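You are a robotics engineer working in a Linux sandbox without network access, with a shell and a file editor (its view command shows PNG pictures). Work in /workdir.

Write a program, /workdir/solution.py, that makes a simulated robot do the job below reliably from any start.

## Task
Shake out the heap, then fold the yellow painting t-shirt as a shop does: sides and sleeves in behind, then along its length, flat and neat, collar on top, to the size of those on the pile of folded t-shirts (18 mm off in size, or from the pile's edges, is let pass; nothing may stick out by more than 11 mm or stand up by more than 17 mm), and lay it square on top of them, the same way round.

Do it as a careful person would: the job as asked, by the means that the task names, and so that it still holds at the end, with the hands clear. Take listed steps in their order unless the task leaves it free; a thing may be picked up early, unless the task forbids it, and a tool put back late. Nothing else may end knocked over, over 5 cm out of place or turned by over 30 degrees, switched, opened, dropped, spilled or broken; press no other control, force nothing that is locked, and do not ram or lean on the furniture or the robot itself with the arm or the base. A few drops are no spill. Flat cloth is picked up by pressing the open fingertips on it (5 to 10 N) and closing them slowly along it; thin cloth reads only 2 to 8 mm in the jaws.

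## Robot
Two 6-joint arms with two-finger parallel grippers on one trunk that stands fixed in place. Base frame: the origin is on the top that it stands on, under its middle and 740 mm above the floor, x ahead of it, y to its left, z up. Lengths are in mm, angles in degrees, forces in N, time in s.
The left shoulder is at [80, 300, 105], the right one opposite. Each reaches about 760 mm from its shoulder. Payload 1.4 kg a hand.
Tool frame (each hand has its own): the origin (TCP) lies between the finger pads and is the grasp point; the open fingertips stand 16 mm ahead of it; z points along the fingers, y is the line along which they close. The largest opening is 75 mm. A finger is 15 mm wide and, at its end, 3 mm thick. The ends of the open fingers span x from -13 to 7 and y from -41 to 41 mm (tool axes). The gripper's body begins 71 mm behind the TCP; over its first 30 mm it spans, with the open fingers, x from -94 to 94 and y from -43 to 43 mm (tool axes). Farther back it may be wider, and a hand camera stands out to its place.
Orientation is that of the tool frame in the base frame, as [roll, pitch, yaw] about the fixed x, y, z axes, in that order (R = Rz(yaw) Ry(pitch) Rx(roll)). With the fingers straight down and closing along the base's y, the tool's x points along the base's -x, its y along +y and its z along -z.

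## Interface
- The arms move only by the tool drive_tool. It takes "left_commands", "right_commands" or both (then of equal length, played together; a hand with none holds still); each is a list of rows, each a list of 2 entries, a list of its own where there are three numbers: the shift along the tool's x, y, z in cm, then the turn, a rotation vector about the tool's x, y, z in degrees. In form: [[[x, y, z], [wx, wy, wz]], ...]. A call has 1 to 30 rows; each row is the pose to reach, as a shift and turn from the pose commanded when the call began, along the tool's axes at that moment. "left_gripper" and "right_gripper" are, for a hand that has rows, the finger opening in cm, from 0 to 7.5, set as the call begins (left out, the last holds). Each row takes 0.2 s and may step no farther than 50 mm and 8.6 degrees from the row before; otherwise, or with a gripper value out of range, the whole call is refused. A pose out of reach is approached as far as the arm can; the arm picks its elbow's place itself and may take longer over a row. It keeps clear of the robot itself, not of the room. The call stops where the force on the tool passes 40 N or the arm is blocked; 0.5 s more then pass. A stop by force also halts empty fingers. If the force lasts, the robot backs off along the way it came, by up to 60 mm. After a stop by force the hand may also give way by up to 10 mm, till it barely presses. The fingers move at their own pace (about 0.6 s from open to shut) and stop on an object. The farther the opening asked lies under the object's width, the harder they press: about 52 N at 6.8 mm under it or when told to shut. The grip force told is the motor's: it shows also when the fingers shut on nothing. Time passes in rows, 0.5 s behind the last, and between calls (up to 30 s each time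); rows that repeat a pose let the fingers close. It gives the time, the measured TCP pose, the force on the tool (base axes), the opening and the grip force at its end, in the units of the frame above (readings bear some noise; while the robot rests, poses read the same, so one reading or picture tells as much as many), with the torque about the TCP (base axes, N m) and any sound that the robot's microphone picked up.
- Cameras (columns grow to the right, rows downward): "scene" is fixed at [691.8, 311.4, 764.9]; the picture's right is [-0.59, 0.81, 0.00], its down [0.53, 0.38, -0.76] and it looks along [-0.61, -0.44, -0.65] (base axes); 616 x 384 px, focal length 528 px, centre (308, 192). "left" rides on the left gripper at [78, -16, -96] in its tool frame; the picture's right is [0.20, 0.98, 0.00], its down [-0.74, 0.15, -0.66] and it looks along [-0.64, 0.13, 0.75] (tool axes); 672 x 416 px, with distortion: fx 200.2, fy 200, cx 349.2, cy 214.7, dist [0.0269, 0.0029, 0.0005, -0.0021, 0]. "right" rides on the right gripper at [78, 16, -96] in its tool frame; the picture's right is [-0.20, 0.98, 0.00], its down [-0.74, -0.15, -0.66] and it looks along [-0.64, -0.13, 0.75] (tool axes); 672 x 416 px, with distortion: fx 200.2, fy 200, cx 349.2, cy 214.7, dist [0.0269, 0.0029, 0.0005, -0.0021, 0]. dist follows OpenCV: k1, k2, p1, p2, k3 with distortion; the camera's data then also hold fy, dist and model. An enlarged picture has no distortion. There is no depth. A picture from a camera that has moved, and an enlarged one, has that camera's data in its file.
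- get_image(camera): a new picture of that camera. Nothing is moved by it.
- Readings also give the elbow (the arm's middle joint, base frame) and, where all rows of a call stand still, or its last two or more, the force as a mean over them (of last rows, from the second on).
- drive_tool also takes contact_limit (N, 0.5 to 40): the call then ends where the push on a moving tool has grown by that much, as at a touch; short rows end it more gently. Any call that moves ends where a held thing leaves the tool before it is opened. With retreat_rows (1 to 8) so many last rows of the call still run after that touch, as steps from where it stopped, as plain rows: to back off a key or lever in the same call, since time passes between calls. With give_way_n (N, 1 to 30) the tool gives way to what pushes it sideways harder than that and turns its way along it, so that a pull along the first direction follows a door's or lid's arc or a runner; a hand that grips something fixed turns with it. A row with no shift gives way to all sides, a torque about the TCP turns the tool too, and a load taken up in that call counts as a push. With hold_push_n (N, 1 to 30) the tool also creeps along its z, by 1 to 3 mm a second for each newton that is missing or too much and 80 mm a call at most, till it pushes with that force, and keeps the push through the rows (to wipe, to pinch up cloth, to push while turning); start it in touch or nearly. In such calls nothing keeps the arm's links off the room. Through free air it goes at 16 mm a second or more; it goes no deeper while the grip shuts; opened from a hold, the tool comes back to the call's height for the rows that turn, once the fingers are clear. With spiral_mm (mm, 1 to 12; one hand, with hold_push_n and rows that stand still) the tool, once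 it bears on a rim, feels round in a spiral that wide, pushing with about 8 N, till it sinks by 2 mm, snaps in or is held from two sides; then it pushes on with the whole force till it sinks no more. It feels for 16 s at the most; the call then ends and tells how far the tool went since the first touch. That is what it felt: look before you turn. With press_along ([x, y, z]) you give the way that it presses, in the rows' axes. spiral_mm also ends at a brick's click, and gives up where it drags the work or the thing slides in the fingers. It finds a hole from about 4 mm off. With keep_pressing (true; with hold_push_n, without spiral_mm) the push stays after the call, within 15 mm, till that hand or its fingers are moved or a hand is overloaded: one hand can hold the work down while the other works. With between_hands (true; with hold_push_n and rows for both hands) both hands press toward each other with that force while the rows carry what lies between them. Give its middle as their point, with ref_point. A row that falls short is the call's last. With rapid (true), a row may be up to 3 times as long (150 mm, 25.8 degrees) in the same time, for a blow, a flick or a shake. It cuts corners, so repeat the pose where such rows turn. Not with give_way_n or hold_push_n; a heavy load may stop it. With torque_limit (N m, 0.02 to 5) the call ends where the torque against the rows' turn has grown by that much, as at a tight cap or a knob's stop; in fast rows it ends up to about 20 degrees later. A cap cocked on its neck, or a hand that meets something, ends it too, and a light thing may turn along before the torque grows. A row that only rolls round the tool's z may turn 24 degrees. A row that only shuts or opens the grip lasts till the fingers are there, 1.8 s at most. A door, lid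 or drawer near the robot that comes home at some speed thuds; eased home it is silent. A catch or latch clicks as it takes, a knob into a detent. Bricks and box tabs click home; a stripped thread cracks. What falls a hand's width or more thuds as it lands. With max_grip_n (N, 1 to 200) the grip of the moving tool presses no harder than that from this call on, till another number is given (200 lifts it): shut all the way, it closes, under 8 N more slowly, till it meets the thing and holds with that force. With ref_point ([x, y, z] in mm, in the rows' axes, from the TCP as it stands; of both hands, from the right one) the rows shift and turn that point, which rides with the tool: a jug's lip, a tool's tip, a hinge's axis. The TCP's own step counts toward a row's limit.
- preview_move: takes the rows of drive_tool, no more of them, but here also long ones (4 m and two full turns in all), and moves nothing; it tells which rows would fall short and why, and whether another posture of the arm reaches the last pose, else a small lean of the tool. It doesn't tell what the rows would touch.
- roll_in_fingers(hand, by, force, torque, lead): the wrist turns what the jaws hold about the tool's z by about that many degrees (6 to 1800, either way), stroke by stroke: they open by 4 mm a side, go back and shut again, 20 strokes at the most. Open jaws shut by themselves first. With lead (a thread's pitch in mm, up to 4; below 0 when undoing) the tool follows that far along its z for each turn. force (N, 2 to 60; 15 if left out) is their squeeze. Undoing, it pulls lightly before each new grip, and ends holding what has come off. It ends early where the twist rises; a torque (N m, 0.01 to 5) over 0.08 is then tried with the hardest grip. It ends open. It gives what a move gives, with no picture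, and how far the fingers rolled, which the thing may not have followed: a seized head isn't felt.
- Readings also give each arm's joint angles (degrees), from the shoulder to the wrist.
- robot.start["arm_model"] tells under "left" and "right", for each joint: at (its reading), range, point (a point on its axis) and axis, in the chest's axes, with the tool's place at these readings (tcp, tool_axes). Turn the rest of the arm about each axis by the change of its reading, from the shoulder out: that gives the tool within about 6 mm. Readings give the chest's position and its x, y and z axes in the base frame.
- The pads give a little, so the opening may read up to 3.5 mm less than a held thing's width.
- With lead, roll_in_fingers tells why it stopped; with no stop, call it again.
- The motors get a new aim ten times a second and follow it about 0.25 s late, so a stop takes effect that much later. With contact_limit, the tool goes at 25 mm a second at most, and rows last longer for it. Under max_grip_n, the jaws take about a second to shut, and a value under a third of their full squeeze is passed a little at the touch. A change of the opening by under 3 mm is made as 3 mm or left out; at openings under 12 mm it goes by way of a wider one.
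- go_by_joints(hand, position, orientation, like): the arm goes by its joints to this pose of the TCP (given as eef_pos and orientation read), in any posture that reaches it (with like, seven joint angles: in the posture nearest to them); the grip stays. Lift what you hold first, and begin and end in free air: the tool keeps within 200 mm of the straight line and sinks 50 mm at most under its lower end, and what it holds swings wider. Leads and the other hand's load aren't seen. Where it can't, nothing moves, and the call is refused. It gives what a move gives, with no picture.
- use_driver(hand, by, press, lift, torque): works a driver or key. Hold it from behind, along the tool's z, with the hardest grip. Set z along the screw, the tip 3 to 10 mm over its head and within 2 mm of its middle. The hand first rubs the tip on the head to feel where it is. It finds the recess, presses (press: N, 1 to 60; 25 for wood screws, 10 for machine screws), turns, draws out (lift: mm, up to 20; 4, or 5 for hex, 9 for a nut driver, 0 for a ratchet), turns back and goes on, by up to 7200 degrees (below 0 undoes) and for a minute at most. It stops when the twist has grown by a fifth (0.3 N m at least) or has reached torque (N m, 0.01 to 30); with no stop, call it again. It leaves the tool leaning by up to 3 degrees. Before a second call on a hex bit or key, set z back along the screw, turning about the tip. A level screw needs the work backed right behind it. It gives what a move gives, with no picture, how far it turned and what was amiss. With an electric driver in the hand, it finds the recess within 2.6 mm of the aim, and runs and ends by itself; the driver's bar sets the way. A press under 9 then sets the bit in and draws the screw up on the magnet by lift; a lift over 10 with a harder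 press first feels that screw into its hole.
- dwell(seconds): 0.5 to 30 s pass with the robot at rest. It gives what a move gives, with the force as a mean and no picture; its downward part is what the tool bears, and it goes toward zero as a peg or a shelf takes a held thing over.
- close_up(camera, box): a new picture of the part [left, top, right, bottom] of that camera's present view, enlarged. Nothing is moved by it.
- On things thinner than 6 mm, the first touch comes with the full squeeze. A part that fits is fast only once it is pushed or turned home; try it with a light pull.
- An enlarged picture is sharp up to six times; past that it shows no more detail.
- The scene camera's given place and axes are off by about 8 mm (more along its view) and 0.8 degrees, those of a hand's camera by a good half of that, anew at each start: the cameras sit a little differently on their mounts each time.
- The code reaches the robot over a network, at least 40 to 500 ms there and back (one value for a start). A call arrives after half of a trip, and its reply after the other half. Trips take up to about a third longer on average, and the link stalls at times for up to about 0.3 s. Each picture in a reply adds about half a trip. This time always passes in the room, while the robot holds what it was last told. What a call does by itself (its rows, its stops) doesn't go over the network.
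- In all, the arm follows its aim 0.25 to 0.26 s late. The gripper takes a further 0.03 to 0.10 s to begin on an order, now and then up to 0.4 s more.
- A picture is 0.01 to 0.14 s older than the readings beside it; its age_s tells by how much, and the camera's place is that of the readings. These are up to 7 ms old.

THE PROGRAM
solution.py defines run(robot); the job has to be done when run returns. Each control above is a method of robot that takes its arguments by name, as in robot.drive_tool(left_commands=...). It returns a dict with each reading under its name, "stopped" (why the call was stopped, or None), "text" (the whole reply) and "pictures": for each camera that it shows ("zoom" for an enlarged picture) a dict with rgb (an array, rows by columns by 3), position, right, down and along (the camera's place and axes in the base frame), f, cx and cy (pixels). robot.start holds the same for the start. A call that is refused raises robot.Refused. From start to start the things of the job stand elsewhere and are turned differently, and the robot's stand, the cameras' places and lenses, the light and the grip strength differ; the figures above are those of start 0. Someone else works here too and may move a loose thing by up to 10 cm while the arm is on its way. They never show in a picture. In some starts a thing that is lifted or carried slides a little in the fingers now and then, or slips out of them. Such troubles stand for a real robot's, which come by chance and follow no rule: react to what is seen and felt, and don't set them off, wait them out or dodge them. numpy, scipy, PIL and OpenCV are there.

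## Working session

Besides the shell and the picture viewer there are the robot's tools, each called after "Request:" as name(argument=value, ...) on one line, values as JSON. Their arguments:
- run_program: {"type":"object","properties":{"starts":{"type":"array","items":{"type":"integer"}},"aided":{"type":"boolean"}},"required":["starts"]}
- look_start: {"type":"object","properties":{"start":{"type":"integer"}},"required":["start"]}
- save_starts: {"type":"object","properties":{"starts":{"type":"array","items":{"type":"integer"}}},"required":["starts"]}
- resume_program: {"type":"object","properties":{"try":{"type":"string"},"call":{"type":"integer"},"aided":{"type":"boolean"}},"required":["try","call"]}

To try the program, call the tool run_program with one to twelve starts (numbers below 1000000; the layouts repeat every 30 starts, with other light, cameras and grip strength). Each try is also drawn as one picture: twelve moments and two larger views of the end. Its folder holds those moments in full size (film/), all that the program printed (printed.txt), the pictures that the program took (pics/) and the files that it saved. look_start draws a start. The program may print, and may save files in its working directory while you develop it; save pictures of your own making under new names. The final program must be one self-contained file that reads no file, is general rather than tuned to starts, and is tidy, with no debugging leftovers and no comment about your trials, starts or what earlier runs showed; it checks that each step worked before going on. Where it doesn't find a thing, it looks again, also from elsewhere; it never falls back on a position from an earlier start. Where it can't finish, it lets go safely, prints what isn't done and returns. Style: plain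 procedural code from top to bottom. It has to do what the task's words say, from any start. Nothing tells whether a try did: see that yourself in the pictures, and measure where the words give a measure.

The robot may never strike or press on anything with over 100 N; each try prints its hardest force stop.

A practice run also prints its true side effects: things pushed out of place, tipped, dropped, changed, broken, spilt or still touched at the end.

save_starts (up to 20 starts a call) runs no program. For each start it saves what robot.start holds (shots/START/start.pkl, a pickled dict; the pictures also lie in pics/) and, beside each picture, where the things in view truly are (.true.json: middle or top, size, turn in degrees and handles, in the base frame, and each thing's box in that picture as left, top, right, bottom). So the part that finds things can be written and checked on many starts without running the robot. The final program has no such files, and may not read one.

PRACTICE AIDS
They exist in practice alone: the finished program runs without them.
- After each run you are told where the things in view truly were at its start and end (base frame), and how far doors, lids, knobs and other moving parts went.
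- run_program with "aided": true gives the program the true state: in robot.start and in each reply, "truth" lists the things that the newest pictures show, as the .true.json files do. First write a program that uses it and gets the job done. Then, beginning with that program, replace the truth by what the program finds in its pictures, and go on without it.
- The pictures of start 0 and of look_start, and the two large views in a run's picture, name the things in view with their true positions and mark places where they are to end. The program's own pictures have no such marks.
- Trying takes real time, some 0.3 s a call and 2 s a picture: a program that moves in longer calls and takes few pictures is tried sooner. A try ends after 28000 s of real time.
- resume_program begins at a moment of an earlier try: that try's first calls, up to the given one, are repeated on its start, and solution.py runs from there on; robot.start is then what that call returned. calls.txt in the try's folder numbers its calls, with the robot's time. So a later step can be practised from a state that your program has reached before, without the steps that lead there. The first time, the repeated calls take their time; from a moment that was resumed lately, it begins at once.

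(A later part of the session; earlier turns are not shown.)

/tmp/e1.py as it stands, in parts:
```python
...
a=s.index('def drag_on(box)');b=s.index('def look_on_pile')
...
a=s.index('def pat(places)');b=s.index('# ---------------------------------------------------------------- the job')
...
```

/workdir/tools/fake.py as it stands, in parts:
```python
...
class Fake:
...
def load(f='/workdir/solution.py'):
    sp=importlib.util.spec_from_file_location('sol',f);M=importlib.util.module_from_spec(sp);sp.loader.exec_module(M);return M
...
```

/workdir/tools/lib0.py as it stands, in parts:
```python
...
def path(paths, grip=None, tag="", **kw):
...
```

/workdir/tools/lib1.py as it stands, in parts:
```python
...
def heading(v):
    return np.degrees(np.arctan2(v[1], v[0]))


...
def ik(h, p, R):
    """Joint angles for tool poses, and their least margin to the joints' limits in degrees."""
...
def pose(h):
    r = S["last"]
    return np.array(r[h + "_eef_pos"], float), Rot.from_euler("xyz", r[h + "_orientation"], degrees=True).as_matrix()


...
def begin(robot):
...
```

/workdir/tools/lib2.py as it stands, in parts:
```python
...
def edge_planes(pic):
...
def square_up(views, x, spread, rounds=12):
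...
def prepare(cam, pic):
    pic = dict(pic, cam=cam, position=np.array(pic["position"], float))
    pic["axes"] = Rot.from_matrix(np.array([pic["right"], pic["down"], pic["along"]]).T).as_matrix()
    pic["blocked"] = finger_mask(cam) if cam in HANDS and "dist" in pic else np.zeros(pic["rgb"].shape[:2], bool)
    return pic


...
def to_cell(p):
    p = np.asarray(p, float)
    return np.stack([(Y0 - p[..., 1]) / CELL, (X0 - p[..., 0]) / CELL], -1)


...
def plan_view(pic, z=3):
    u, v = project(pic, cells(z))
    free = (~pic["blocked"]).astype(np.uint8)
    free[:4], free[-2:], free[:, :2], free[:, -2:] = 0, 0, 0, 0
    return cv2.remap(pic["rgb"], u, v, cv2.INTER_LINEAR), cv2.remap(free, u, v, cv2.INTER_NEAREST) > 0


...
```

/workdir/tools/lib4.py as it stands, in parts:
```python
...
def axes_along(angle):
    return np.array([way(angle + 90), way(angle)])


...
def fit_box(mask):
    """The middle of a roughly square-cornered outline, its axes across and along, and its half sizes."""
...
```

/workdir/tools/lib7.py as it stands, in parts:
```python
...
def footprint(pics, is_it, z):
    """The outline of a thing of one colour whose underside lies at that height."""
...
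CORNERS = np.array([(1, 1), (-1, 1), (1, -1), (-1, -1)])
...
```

```bash
cd /workdir; for d in runs/030*; do echo $d; tail -n +12 $d/log.txt | cut -c1-250; done
```

```text
runs/030_start16
PILE [306. 454.] -15.0 [172.6 219.4] true ([325.0, 445.0, 31.0], -16.0)
 t=23.0/29 | l [338 151 311] e[-1 -1  0]/0 tilt37 F[-2  0 -3] o9.8 g0 | r [ 338 -223  311] e[0 1 0]/0 tilt41 F[ 2 -1  3] o10.4 g0 c264 
over t=25.1/31 | l [300  56 209] e[0 0 0]/0 tilt53 F[ 0 -2  1] o9.8 g0 | r [ 308 -101  201] e[-1  0  0]/0 tilt86 F[2 1 1] o10.4 g0 c113 
carry {'left': [65.0, -42.0], 'right': [-65.0, -41.0]} size [200. 232.]
carry t=30.8/37 | l [379 500 214] e[ 1  0 -1]/0 tilt18 F[-5 -3 -4] o9.8 g0 | r [349 355 200] e[ 1  0 -1]/0 tilt86 F[-6 -9  0] o10.4 g0 c77 
carry t=33.8/41 | l [318 520 143] e[-1  1 -2]/0 tilt3 F[1 1 2] o9.8 g0 | r [285 374 131] e[ 0 -1 -2]/0 tilt77 F[ 0  0 -1] o10.4 g0 c44 
carry t=36.4/45 | l [280 537  72] e[ 0 -1 -1]/0 tilt23 F[-2 -2  0] o9.8 g0 | r [250 382  62] e[ 0  1 -1]/0 tilt74 F[-3 -6  1] o10.4 g0 c46 
placed {'left': [4.0, -1.0], 'right': [-4.0, 0.0]} far 105
open t=38.9/50 | l [280 537  70] e[0 0 0]/0 tilt23 F[1 0 1] o25.8 g0 | r [251 384  68] e[ 0 -2 -7]/1 tilt75 F[2 4 0] o26.3 g0 c45 
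off t=40.9/53 | l [264 580 151] e[-1  0  0]/0 tilt4 F[-1 -2 -2] o25.8 g0 | r [260 330 139] e[ 0 -1  2]/0 tilt70 F[ 1  3 -2] o26.3 g0 c68 
aside t=44.6/56 | r [ 381 -450  326] e[ 1 -1  0]/0 tilt45 F[3 0 2] o74.5 g0 c546 
runs/030_start22
PILE [328. 452.] -8.1 [193.4 248. ] true ([334.0, 450.0, 31.0], -21.0)
 t=19.4/26 | l [336 150 310] e[1 0 0]/0 tilt37 F[3 2 3] o10.2 g0 | r [ 338 -223  310] e[0 0 1]/0 tilt41 F[ 1 -1  1] o10.2 g0 c263 
over t=21.5/28 | l [301  56 208] e[0 0 1]/0 tilt56 F[2 0 1] o10.2 g0 | r [311 -99 208] e[0 1 0]/0 tilt63 F[-1  0  1] o10.2 g0 c112 
carry {'left': [65.0, -42.0], 'right': [-66.0, -42.0]} size [200. 232.]
carry t=27.0/35 | l [395 506 213] e[1 1 0]/0 tilt20 F[-3 -2 -3] o10.2 g0 | r [377 359 199] e[0 0 0]/0 tilt90 F[-6 -8 -1] o10.2 g0 c79 
carry t=29.4/38 | l [332 520 142] e[-1  0 -1]/0 tilt3 F[0 0 0] o10.2 g0 | r [314 370 126] e[-1 -1  2]/0 tilt83 F[-1 -1 -1] o10.2 g0 c69 
carry t=31.4/44 | l [293 532  72] e[ 1 -2 -1]/0 tilt22 F[-2 -3  0] o10.2 g0 | r [280 376  69] e[-2 -1 -9]/2 tilt78 F[-3 -9  4] o9.9 g0 c73 
placed {'left': [5.0, -1.0], 'right': [-1.0, 1.0]} far 105
open t=32.5/55 | l [293 532  72] e[ 0  0 -1]/0 tilt22 F[0 0 0] o26.2 g0 | r [279 377  75] e[  0  -1 -14]/3 tilt79 F[-1 -4  4] o25.6 g0 c72 
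off t=34.1/62 | l [273 575 150] e[-1  0  1]/0 tilt4 F[-1  2 -2] o26.2 g0 | r [285 321 138] e[1 0 3]/0 tilt74 F[ 0  1 -1] o25.9 g0 c92 
aside t=37.5/65 | r [ 380 -450  325] e[ 2 -1  1]/0 tilt45 F[-1  1 -2] o74.9 g0 c547 
runs/030_start26
PILE [391. 441.] 9.8 [202.2 225.4] true ([390.0, 431.0, 31.0], 9.0)
 t=21.3/27 | l [340 149 311] e[-3  0 -1]/0 tilt37 F[3 1 2] o10.2 g0 | r [ 338 -223  310] e[0 0 1]/0 tilt41 F[1 0 2] o10.2 g0 c264 
over t=23.4/29 | l [305  59 210] e[-1 -1  0]/1 tilt54 F[0 0 1] o10.2 g0 | r [307 -98 209] e[0 0 0]/0 tilt55 F[2 0 1] o10.2 g0 c113 
carry {'left': [66.0, -41.0], 'right': [-65.0, -42.0]} size [200. 232.]
carry t=29.6/35 | l [398 510 214] e[ 0  1 -1]/0 tilt20 F[-4 -2 -3] o10.2 g0 | r [418 364 201] e[ 0  0 -2]/0 tilt89 F[-4 -6 -1] o10.2 g0 c82 
carry t=32.0/39 | l [374 507 141] e[0 0 0]/0 tilt5 F[4 4 2] o10.2 g0 | r [395 358 128] e[-1 -1 -2]/0 tilt89 F[-6 -6  1] o10.2 g0 c102 
carry t=34.6/43 | l [335 510  70] e[ 1 -1  0]/0 tilt27 F[-2 -3 -1] o10.2 g0 | r [363 352  72] e[ -2   0 -13]/2 tilt84 F[1 0 3] o9.9 g0 c116 
placed {'left': [4.0, -1.0], 'right': [-3.0, 2.0]} far 65
open t=36.2/48 | l [335 510  70] e[0 0 0]/0 tilt27 F[1 0 0] o26.2 g0 | r [363 353  78] e[  0  -1 -20]/4 tilt86 F[1 2 4] o25.8 g0 c116 
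off t=38.2/51 | l [314 551 151] e[0 0 0]/0 tilt5 F[-2 -3 -2] o26.2 g0 | r [366 297 138] e[1 0 2]/0 tilt72 F[-3 -4  0] o25.8 g0 c152 
aside t=41.7/53 | r [ 382 -452  325] e[0 2 1]/0 tilt45 F[ 1  1 -1] o75.1 g0 c545 
runs/030_start8
PILE [344. 455.] 2.4 [202.6 228.2] true ([331.0, 463.0, 31.0], 1.0)
 t=19.3/26 | l [339 148 309] e[-2  1  1]/0 tilt37 F[-2  1 -2] o9.0 g0 | r [ 338 -224  313] e[ 0  1 -2]/1 tilt41 F[ 2 -1  2] o10.3 g0 c262 
over t=21.3/28 | l [304  57 209] e[-1  0  1]/0 tilt52 F[ 2 -1  3] o9.0 g0 | r [310 -98 211] e[-1  0 -2]/0 tilt54 F[2 0 2] o10.3 g0 c111 
carry {'left': [65.0, -41.0], 'right': [-65.0, -41.0]} size [200. 232.]
carry t=26.9/34 | l [379 521 213] e[1 0 0]/0 tilt19 F[-4 -3 -4] o9.0 g0 | r [382 375 200] e[ 1  0 -1]/0 tilt85 F[4 4 0] o10.3 g0 c60 
carry t=29.1/37 | l [334 520 142] e[ 0  1 -1]/0 tilt4 F[3 2 2] o9.0 g0 | r [342 372 129] e[-2 -1 -3]/0 tilt85 F[ 4  6 -1] o10.3 g0 c77 
carry t=31.1/42 | l [297 526  72] e[0 0 0]/0 tilt20 F[1 0 2] o9.0 g0 | r [305 368  63] e[ 1  2 -3]/0 tilt76 F[1 1 1] o10.3 g0 c78 
placed {'left': [4.0, -0.0], 'right': [-5.0, -1.0]} far 85
open t=32.8/54 | l [297 527  72] e[ 0 -1 -1]/0 tilt20 F[-1 -2 -1] o26.2 g0 | r [305 368  62] e[ 0  1 -3]/0 tilt76 F[-1 -2  0] o26.4 g0 c78 
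off t=34.4/61 | l [276 571 151] e[-1 -2 -1]/0 tilt3 F[4 2 2] o26.2 g0 | r [312 317 138] e[0 0 2]/0 tilt69 F[-3 -3  0] o26.4 g0 c104 
aside t=37.8/64 | r [ 381 -450  328] e[ 2 -1 -2]/0 tilt45 F[ 3 -1  4] o74.6 g0 c547 
```

```bash
cd /workdir; for s in 22 16 8; do head -12 runs/030_start$s/log.txt | cut -c1-200 | grep -v calib; done; cat > /tmp/v5.py <<'E'
import sys,glob,pickle,numpy as np,cv2
sys.path.insert(0,'/workdir/tools');import fake
M=fake.load()
rows=[]
for s in sys.argv[1:]:
    f=sorted(glob.glob('/workdir/runs/%s/*_pile.pkl'%s))[-1]
    pics,T,box=pickle.load(open(f,'rb'))
    t=[x for x in T if 'red' in x['name']][0]
    r=[]
    for p in pics:
        print(p['position'].round())
        r.append(cv2.resize(p['rgb'][...,::-1],(484,300)))
    for p in pics:
        rgb,free=M.plan_view(p,29);rgb=rgb.copy();rgb[~free]//=2
        for b,col in(((np.array(t['centre'][:2]),M.axes_along(t['yaw']-90),np.array([103.5,119])),(255,255,255)),(box,(0,0,255))):
            cv2.polylines(rgb,[np.int32(M.to_cell(b[0]+(M.CORNERS[[0,1,3,2]]*b[2])@b[1]))],True,col,1)
        r.append(rgb[20:320,0:250,::-1])
    rows.append(np.hstack(r))
cv2.imwrite('/workdir/view/a.png',np.vstack(rows))
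E
python /tmp/v5.py 030_start22 030_start16 030_start8 030_start26
```

```text
offsets left [-0.   0.9  0.1  0.6 -0.4  0.2]
offsets right [ 0.8  3.   1.8  3.3 -0.   0.1]
aside t=9.1/14 | r [ 381 -450  325] e[1 0 1]/0 tilt45 F[-3  0 -4] o74.9 g0 c445 
pile t=10.9/15 | l [277 373 316] e[ 1 -1  1]/0 tilt42 F[0 1 2] o74.9 g0 c457 
pile t=13.0/18 | l [479 563 292] e[1 1 0]/0 tilt42 F[-2 -2 -2] o74.9 g0 c554 
PILE [333. 455.] -19.6 [195. 236.] true ([334.0, 450.0, 31.0], -21.0)
pile t=15.1/21 | l [204 453 290] e[ 1 -1  0]/0 tilt50 F[ 1 -1  1] o74.9 g0 c396 
pile t=17.1/23 | l [470 563 285] e[ 1  1 -1]/0 tilt34 F[-2 -2 -3] o74.9 g0 c549 
PILE [328. 452.] -8.1 [193.4 248. ] true ([334.0, 450.0, 31.0], -21.0)
offsets left [-0.5 -1.3 -2.1 -1.2  0.   0.3]
offsets right [ 0.1 -0.8  0.5  0.8 -0.  -0.2]
aside t=10.8/15 | r [ 382 -450  325] e[0 0 1]/0 tilt45 F[ 1 -1  3] o75.0 g0 c445 
pile t=12.7/17 | l [301 360 323] e[0 0 1]/0 tilt50 F[2 2 2] o75.0 g0 c464 
pile t=15.2/20 | l [480 563 292] e[ 0  1 -1]/0 tilt42 F[-3 -4 -2] o75.0 g0 c555 
PILE [326. 447.] -15.0 [194.4 228.4] true ([325.0, 445.0, 31.0], -16.0)
pile t=17.9/23 | l [161 432 289] e[ 2 -2 -1]/1 tilt50 F[1 0 2] o75.0 g0 c307 
pile t=20.4/26 | l [452 576 289] e[2 2 0]/2 tilt35 F[-2 -1 -2] o75.0 g0 c548 
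PILE [306. 454.] -15.0 [172.6 219.4] true ([325.0, 445.0, 31.0], -16.0)
offsets left [ 0.  -3.4 -0.6  2.4 -0.2  0.4]
offsets right [ 0.1 -1.8 -0.6 -1.  -0.1 -0.4]
aside t=9.0/14 | r [ 381 -449  326] e[ 1 -1  0]/0 tilt45 F[0 1 1] o75.0 g0 c445 
pile t=10.8/15 | l [278 375 320] e[ 0 -1 -4]/0 tilt42 F[2 1 2] o75.0 g0 c459 
pile t=12.9/18 | l [479 564 294] e[ 1  1 -2]/0 tilt42 F[0 1 2] o75.0 g0 c556 
PILE [342. 455.] 2.5 [200.8 231.6] true ([331.0, 463.0, 31.0], 1.0)
pile t=14.9/21 | l [309 410 321] e[-1  2  3]/0 tilt50 F[0 1 0] o75.0 g0 c488 
pile t=17.0/23 | l [422 628 294] e[1 2 1]/0 tilt34 F[ 0 -1  0] o75.0 g0 c551 
PILE [344. 455.] 2.4 [202.6 228.2] true ([331.0, 463.0, 31.0], 1.0)
[190. 395. 400.]
[478. 515. 401.]
[182. 374. 399.]
[456. 518. 402.]
[226. 341. 388.]
[445. 558. 397.]
[295. 321. 400.]
[486. 565. 401.]
```

View /workdir/view/a.png

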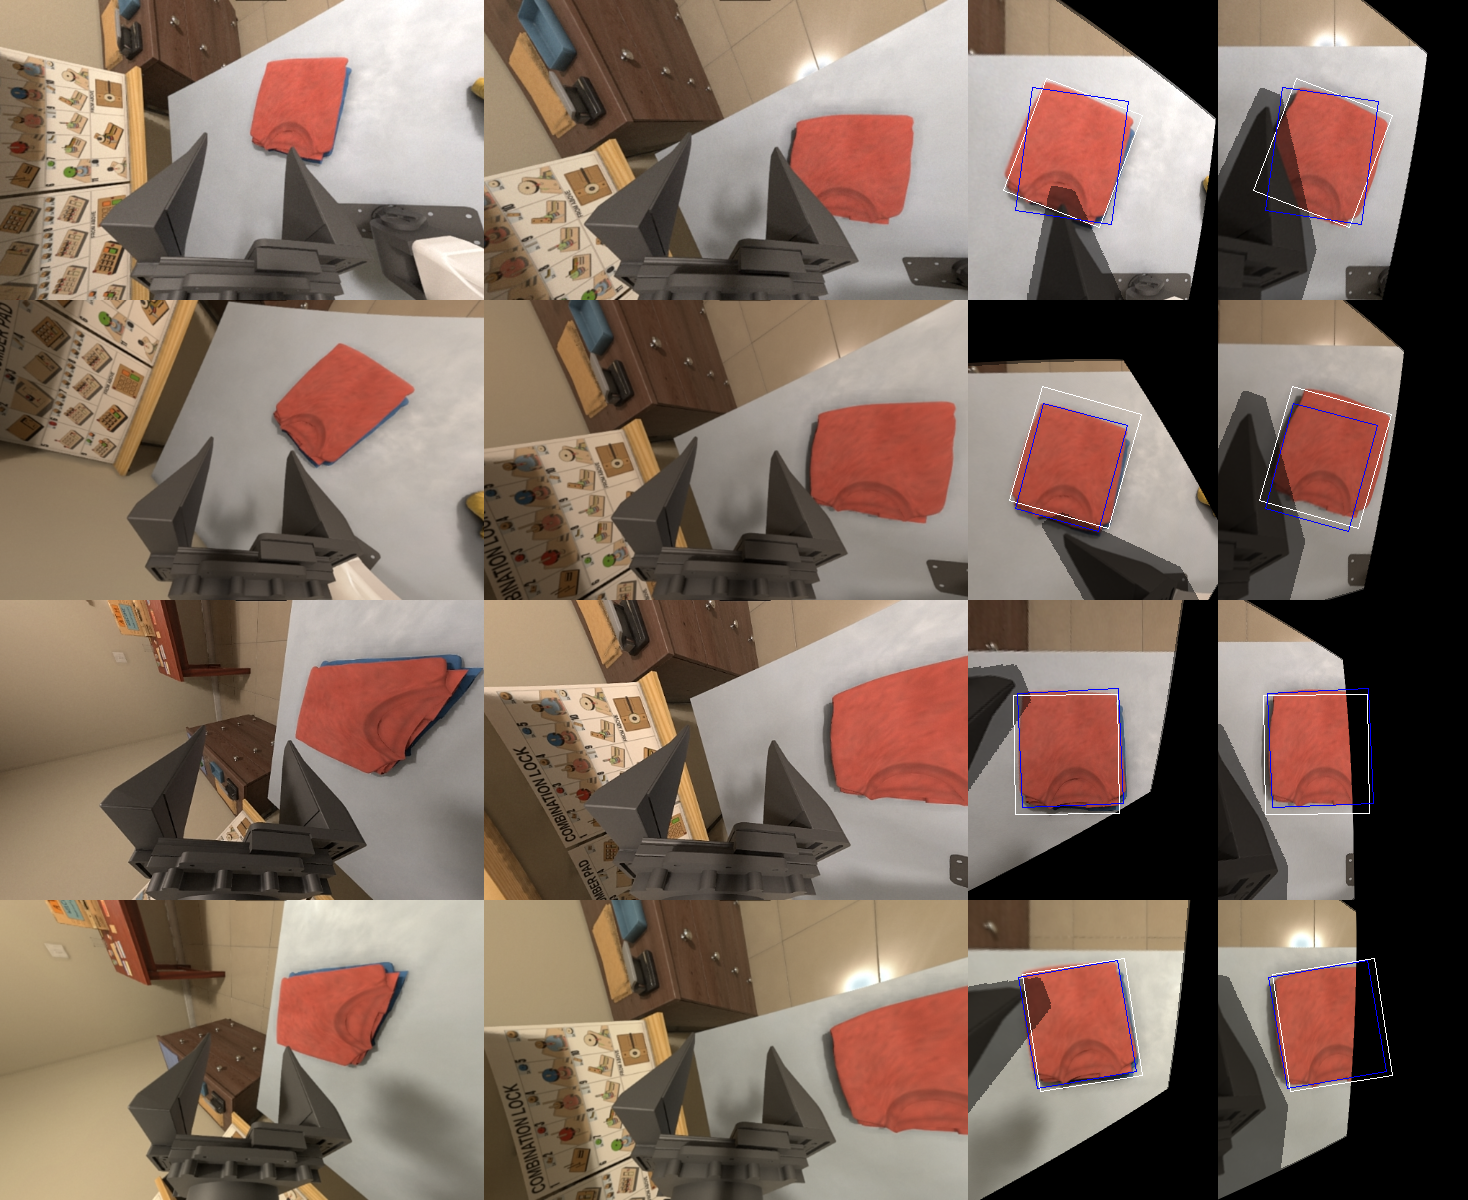

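```bash
cd /workdir; cat > /tmp/p1.py <<'E'
import sys,glob,pickle,numpy as np,cv2,os
sys.path.insert(0,'/workdir/tools');import fake
os.chdir('/tmp/f_start0')
M=fake.load();F=fake.Fake(M,0);M.begin(F)
pic,(p,R)=M.prepare("left",F.start["pictures"]["left"]),M.pose("left")
mp,ma=R.T@(pic["position"]-p),R.T@pic["axes"]
def refine(pic,sd):
    e=M.edge_planes(pic);best=None
    g=np.radians([0,-2.5,2.5]) if sd>1 else [0]
    x,sc=max((M.square_up([e+(np.eye(3),np.zeros(3))],np.array([a,b,c]),np.radians([sd]*3),8) for a in g for b in g for c in g),key=lambda t:t[1])
    R=M.Rot.from_rotvec(x).as_matrix();tcp=pic['position']-pic['axes']@ma.T@mp
    return dict(pic,axes=R@pic['axes'],position=tcp+R@(pic['position']-tcp)),np.degrees(x),sc,len(e[1])
out=[]
for f in sorted(glob.glob('/workdir/runs/0[23][0-9]_start*/*_pile.pkl')):
    d=pickle.load(open(f,'rb'))
    if len(d)!=3 or not d[1] or len(d[0])!=2: continue
    pics,T,box=d;t=[x for x in T if 'red' in x['name']]
    if not t: continue
    t=t[0];s=f.split('runs/')[1][:-9]
    new=[];
    for p in pics:
        Rt=p['axes']@ma.T;q=M.ik('left',p['position']-Rt@mp,Rt)[0]
        p2,x,sc,n=refine(p,1.5);new.append(p2)
        s+=' | q%s x%s'%(np.int32(q),x.round(1))
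    r=[]
    for P in (pics,new):
        b=M.fit_box(M.footprint(P,M.is_red,29));r+=[*(b[0]-t['centre'][:2]),M.heading(b[1][1])-t['yaw']+90,*(2*b[2])]
    out.append(r);print(s,np.int32(np.round(r[:5])),np.int32(np.round(r[5:])))
out=np.array(out);print(out.mean(0).round(1),out.std(0).round(1))
E
python /tmp/p1.py | tr -s ' '
```

```text
023_start34/01 | q[-43 -22 90 73 53 46] x[-0.2 0.1 0.1] | q[-43 19 52 72 84 95] x[-0. -0. 0.] [ 11 1 1 201 231] [ 11 0 1 201 230]
023_start35/01 | q[-49 -19 84 86 59 48] x[-0.4 -0.3 -0.1] | q[-45 40 24 85 61 82] x[-0.2 0. 0. ] [ 2 9 0 199 233] [ 2 7 0 200 232]
023_start36/01 | q[-44 -18 87 79 51 43] x[-0.7 0.2 -0.4] | q[-44 26 44 80 76 95] x[ 0.5 -0. 0.1] [ -1 11 0 202 230] [ -2 9 1 207 232]
023_start37/01 | q[-45 -17 87 79 51 43] x[-0.5 0.7 -0.3] | q[-46 45 13 92 60 78] x[-0.1 -0. -0. ] [ -2 5 0 207 234] [ -3 3 0 209 237]
023_start38/01 | q[-48 -24 90 78 58 47] x[-0.2 -0.4 0.2] | q[-45 17 58 68 74 95] x[ 0.3 -0.1 0.1] [ 8 -4 3 191 218] [ 10 -3 4 190 219]
023_start39/01 | q[-51 -20 88 84 56 48] x[-0.6 -0.3 -0.3] | q[-46 43 19 88 58 82] x[-0.1 -0.2 0.1] [-10 12 1 194 232] [ -8 10 1 197 233]
023_start40/01 | q[-45 -21 90 75 51 47] x[-0.2 -0.3 0.1] | q[-46 35 34 78 61 82] x[-0.2 -0.1 -0. ] [ -1 -1 1 197 232] [ 0 -2 1 197 231]
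023_start41/01 | q[-48 -23 90 79 59 53] x[-0.2 -0.1 -0. ] | q[-44 18 57 70 76 102] x[-0.1 -0.1 0. ] [ 1 -8 3 191 237] [ 2 -9 3 192 235]
023_start42/01 | q[-50 -25 92 75 54 54] x[-0.4 -0. 0. ] | q[-44 21 50 76 81 99] x[-0.1 0. 0.1] [ -2 0 1 197 234] [ -2 -2 1 198 234]
023_start43/01 | q[-49 -23 90 80 56 49] x[-0.2 -0.1 0.2] | q[-46 33 39 73 58 81] x[-0.2 -0.2 0. ] [ -2 2 2 196 229] [ -1 1 2 196 229]
023_start44/01 | q[-47 -21 87 82 60 48] x[-0.2 0. -0. ] | q[-45 22 49 76 76 96] x[-0.2 0. 0.1] [ 2 3 1 202 233] [ 2 2 1 202 233]
023_start46/01 | q[-50 -23 90 80 56 50] x[-0.3 -0.3 0. ] | q[-45 19 55 72 73 100] x[-0.3 -0. 0.1] [ 8 -12 14 180 242] [ 9 -13 13 180 243]
025_start47/01 | q[-45 -20 86 84 63 51] x[-1.2 -0.2 -0.3] | q[-45 44 13 91 63 81] x[-0.5 -0.1 -0. ] [ -2 8 1 206 228] [ -1 3 1 210 228]
025_start47/02 | q[-43 -9 78 84 59 44] x[-0.2 0.1 0.5] | q[-46 29 37 81 82 105] x[-0.7 -0.1 -0.1] [ -2 8 0 207 228] [ -2 6 0 204 229]
025_start48/01 | q[-45 -23 92 73 53 48] x[-0.5 -0.3 -0.2] | q[-45 30 41 73 63 83] x[-0.4 -0.1 -0. ] [ 4 -10 1 200 235] [ 5 -12 1 201 233]
025_start49/01 | q[-48 -23 89 80 59 50] x[-0.5 -0.2 -0. ] | q[-44 19 56 71 75 99] x[-0.6 -0. 0. ] [ 4 -3 4 197 234] [ 4 -5 4 196 235]
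025_start50/01 | q[-46 -24 89 80 62 50] x[-0.5 0.1 -0.1] | q[-45 31 40 74 63 82] x[-0.3 0. 0. ] [ 5 9 4 165 236] [ 5 7 4 167 235]
025_start50/02 | q[-18 -16 86 71 67 58] x[ 0.2 -0.2 0.3] | q[-34 24 46 74 78 98] x[0.5 0. 0.1] [ 2 -6 2 200 233] [ 3 -4 2 201 234]
025_start50/17 | q[-19 -17 87 72 67 58] x[0.1 0.1 0.3] | q[-31 28 41 78 74 91] x[-0.3 0.1 0. ] [ 3 -7 1 200 233] [ 2 -7 1 198 233]
025_start51/01 | q[-48 -19 85 85 59 48] x[-0.4 -0.4 -0.2] | q[-45 26 42 82 75 97] x[-0.2 -0.1 0. ] [ 0 10 1 201 235] [ 1 8 1 202 234]
025_start51/02 | q[-40 -8 81 79 47 39] x[-0.3 -0.4 -0.1] | q[-36 34 31 85 74 105] x[-0.1 -0.1 0. ] [ -1 8 -1 203 234] [ 0 7 0 203 232]
025_start51/16 | q[-45 -8 78 85 56 41] x[-0.1 -0.9 0.1] | q[-34 31 31 85 86 104] x[-0.2 -0.1 -0. ] [ 0 10 1 202 234] [ 2 9 1 201 231]
025_start53/01 | q[-45 -18 87 78 51 45] x[-0.6 1.5 0.2] | q[-44 26 41 82 77 98] x[-1.5 -0.1 -0.1] [ 1 7 0 205 234] [ -6 1 1 198 235]
025_start53/02 | q[-16 -18 86 73 79 76] x[-0.1 0. 0. ] | q[-48 26 49 76 60 88] x[-0.6 -0.1 -0. ] [ 2 5 0 204 232] [ 2 4 1 202 232]
025_start54/01 | q[-47 -19 85 85 59 48] x[-0.7 -0.1 -0.1] | q[-44 25 44 80 75 96] x[-0.5 -0.1 -0. ] [ 3 15 0 203 227] [ 3 12 0 204 227]
025_start54/02 | q[-31 -7 76 83 57 44] x[-0.3 -0.1 -0. ] | q[-39 34 30 84 78 100] x[-0.1 -0.1 -0. ] [ 3 13 2 207 226] [ 4 12 2 207 226]
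025_start55/01 | q[-50 -24 91 79 57 50] x[-0.3 -0. -0. ] | q[-46 31 41 72 59 83] x[-0.1 -0.1 0.1] [ -2 2 9 186 237] [ -1 1 9 187 237]
025_start55/02 | q[-32 -28 97 72 51 52] x[-0.2 -0.3 -0.1] | q[-36 18 57 73 68 90] x[-0. -0.1 0. ] [ 2 -1 1 196 224] [ 3 -2 1 196 225]
025_start56/01 | q[-47 -22 88 82 60 49] x[-0.3 -0.5 0.2] | q[-46 37 30 81 60 81] x[-0.2 -0.1 0.1] [ 2 6 1 194 229] [ 4 5 1 194 229]
025_start56/02 | q[-35 -5 77 75 61 51] x[ 0. -0.1 0.3] | q[-45 27 47 64 79 106] x[-0.9 -0. 0. ] [ 3 7 2 199 227] [ 4 6 1 196 226]
025_start57/01 | q[-48 -25 91 75 54 49] x[-0.4 -0.3 -0.2] | q[-44 24 46 78 77 93] x[-0.2 -0. 0. ] [ 4 11 1 204 231] [ 5 9 2 203 231]
025_start57/02 | q[-32 -8 76 82 72 57] x[-0.1 -0. 0. ] | q[-49 30 37 81 79 98] x[-0.6 -0.1 -0.1] [ 4 10 1 205 230] [ 4 8 1 204 229]
025_start57/16 | q[-34 -10 80 74 67 57] x[-0.1 -0.1 0. ] | q[-49 27 40 79 79 98] x[-0.4 -0.1 -0. ] [ 4 10 1 204 230] [ 4 9 1 203 229]
025_start58/01 | q[-45 -20 90 77 50 46] x[-0.5 0.4 -0.1] | q[-46 37 29 82 60 82] x[-0.1 0. 0.1] [ 0 -7 1 200 236] [ -2 -9 1 203 236]
025_start58/02 | q[-30 -16 86 72 69 67] x[ 0.1 -0.1 0.1] | q[-42 36 31 74 68 94] x[-0.1 -0. 0.1] [ 2 -6 1 199 236] [ 3 -6 1 198 235]
025_start58/17 | q[-31 -9 80 75 63 57] x[ 0.1 -0.3 0.2] | q[-41 34 36 72 68 95] x[-0.1 -0. 0. ] [ 1 -6 1 200 236] [ 2 -6 1 199 236]
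025_start59/01 | q[-48 -21 88 82 57 48] x[-0.5 -0.1 -0. ] | q[-45 22 51 74 73 96] x[-0.7 -0.1 0. ] [ -2 3 1 197 231] [ -2 0 1 196 231]
025_start59/17 | q[-31 -23 89 75 67 64] x[-0.2 -0.3 -0. ] | q[-50 23 50 82 62 82] x[-0.7 -0.1 -0. ] [ 0 4 1 196 230] [ 1 1 1 194 229]
030_start16/01 | q[-46 -22 93 73 48 47] x[-0.2 -0. 0.1] | q[-46 32 41 73 58 83] x[-0.1 -0.2 0. ] [ 1 2 1 194 228] [ 1 2 1 195 228]
030_start16/02 | q[-105 -59 117 79 54 99] x[-0.6 -0.6 -1.4] | q[-46 22 52 71 72 99] x[-0.2 -0.2 0.9] [-19 9 1 173 219] [-15 3 -1 175 221]
030_start22/01 | q[-47 -21 87 83 60 50] x[-0.2 0. 0. ] | q[-45 38 28 82 61 82] x[ 0.1 -0. 0.1] [ -1 5 1 195 236] [ -1 5 1 196 236]
030_start22/02 | q[-91 -30 108 82 43 66] x[ 0.2 -0. -0.1] | q[-43 32 35 83 71 100] x[-0.2 -0. 0. ] [ -6 2 13 193 248] [ -6 2 13 192 247]
030_start26/01 | q[-46 -20 90 76 49 44] x[-0.3 -0. 0.1] | q[-45 22 50 75 75 97] x[-0.2 -0.1 0. ] [ 1 9 0 201 227] [ 1 8 0 201 228]
030_start26/02 | q[-37 -4 75 76 60 50] x[ 0.4 -0.3 0.6] | q[-46 30 44 65 77 106] x[ 0.1 -0.1 -0. ] [ 1 10 1 202 225] [ 2 12 1 201 224]
030_start8/01 | q[-48 -24 90 79 58 47] x[-0. -0.3 0.1] | q[-46 31 42 72 59 79] x[ 0. -0.3 -0. ] [ 11 -8 1 201 232] [ 13 -8 1 201 232]
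030_start8/02 | q[-53 -13 86 75 45 35] x[-0.2 -0.4 0.1] | q[-49 23 49 71 83 99] x[-0.6 -0.1 -0. ] [ 13 -8 1 203 228] [ 14 -9 1 202 230]
[ 1.2 3. 1.8 197.7 231.7 1.7 1.6 1.8 197.8 231.6] [5.1 7. 2.9 8.2 5.1 5. 6.7 2.8 8. 5. ]
```

```bash
cd /workdir; cat > /tmp/v6.py <<'E'
import sys,glob,pickle,numpy as np,cv2
sys.path.insert(0,'/workdir/tools');import fake
M=fake.load()
r=[]
for s in sys.argv[1:]:
    pics,T,box=pickle.load(open('/workdir/runs/%s_pile.pkl'%s,'rb'))
    m=M.footprint(pics,M.is_red,29);im=np.zeros(M.SHAPE+(3,),np.uint8)
    for k,p in enumerate(pics): im[...,k]=M.plan_view(p,29)[1]*90
    im[m,2]=255;b=M.fit_box(m)
    cv2.polylines(im,[np.int32(M.to_cell(b[0]+(M.CORNERS[[0,1,3,2]]*b[2])@b[1]))],True,(255,255,255),1)
    r.append(im[50:280,0:240])
cv2.imwrite('/workdir/view/a.png',np.hstack(r))
E
python /tmp/v6.py 030_start22/02 023_start46/01 025_start55/01 025_start50/01 023_start38/01 025_start49/01
```

```text
(no output)
```

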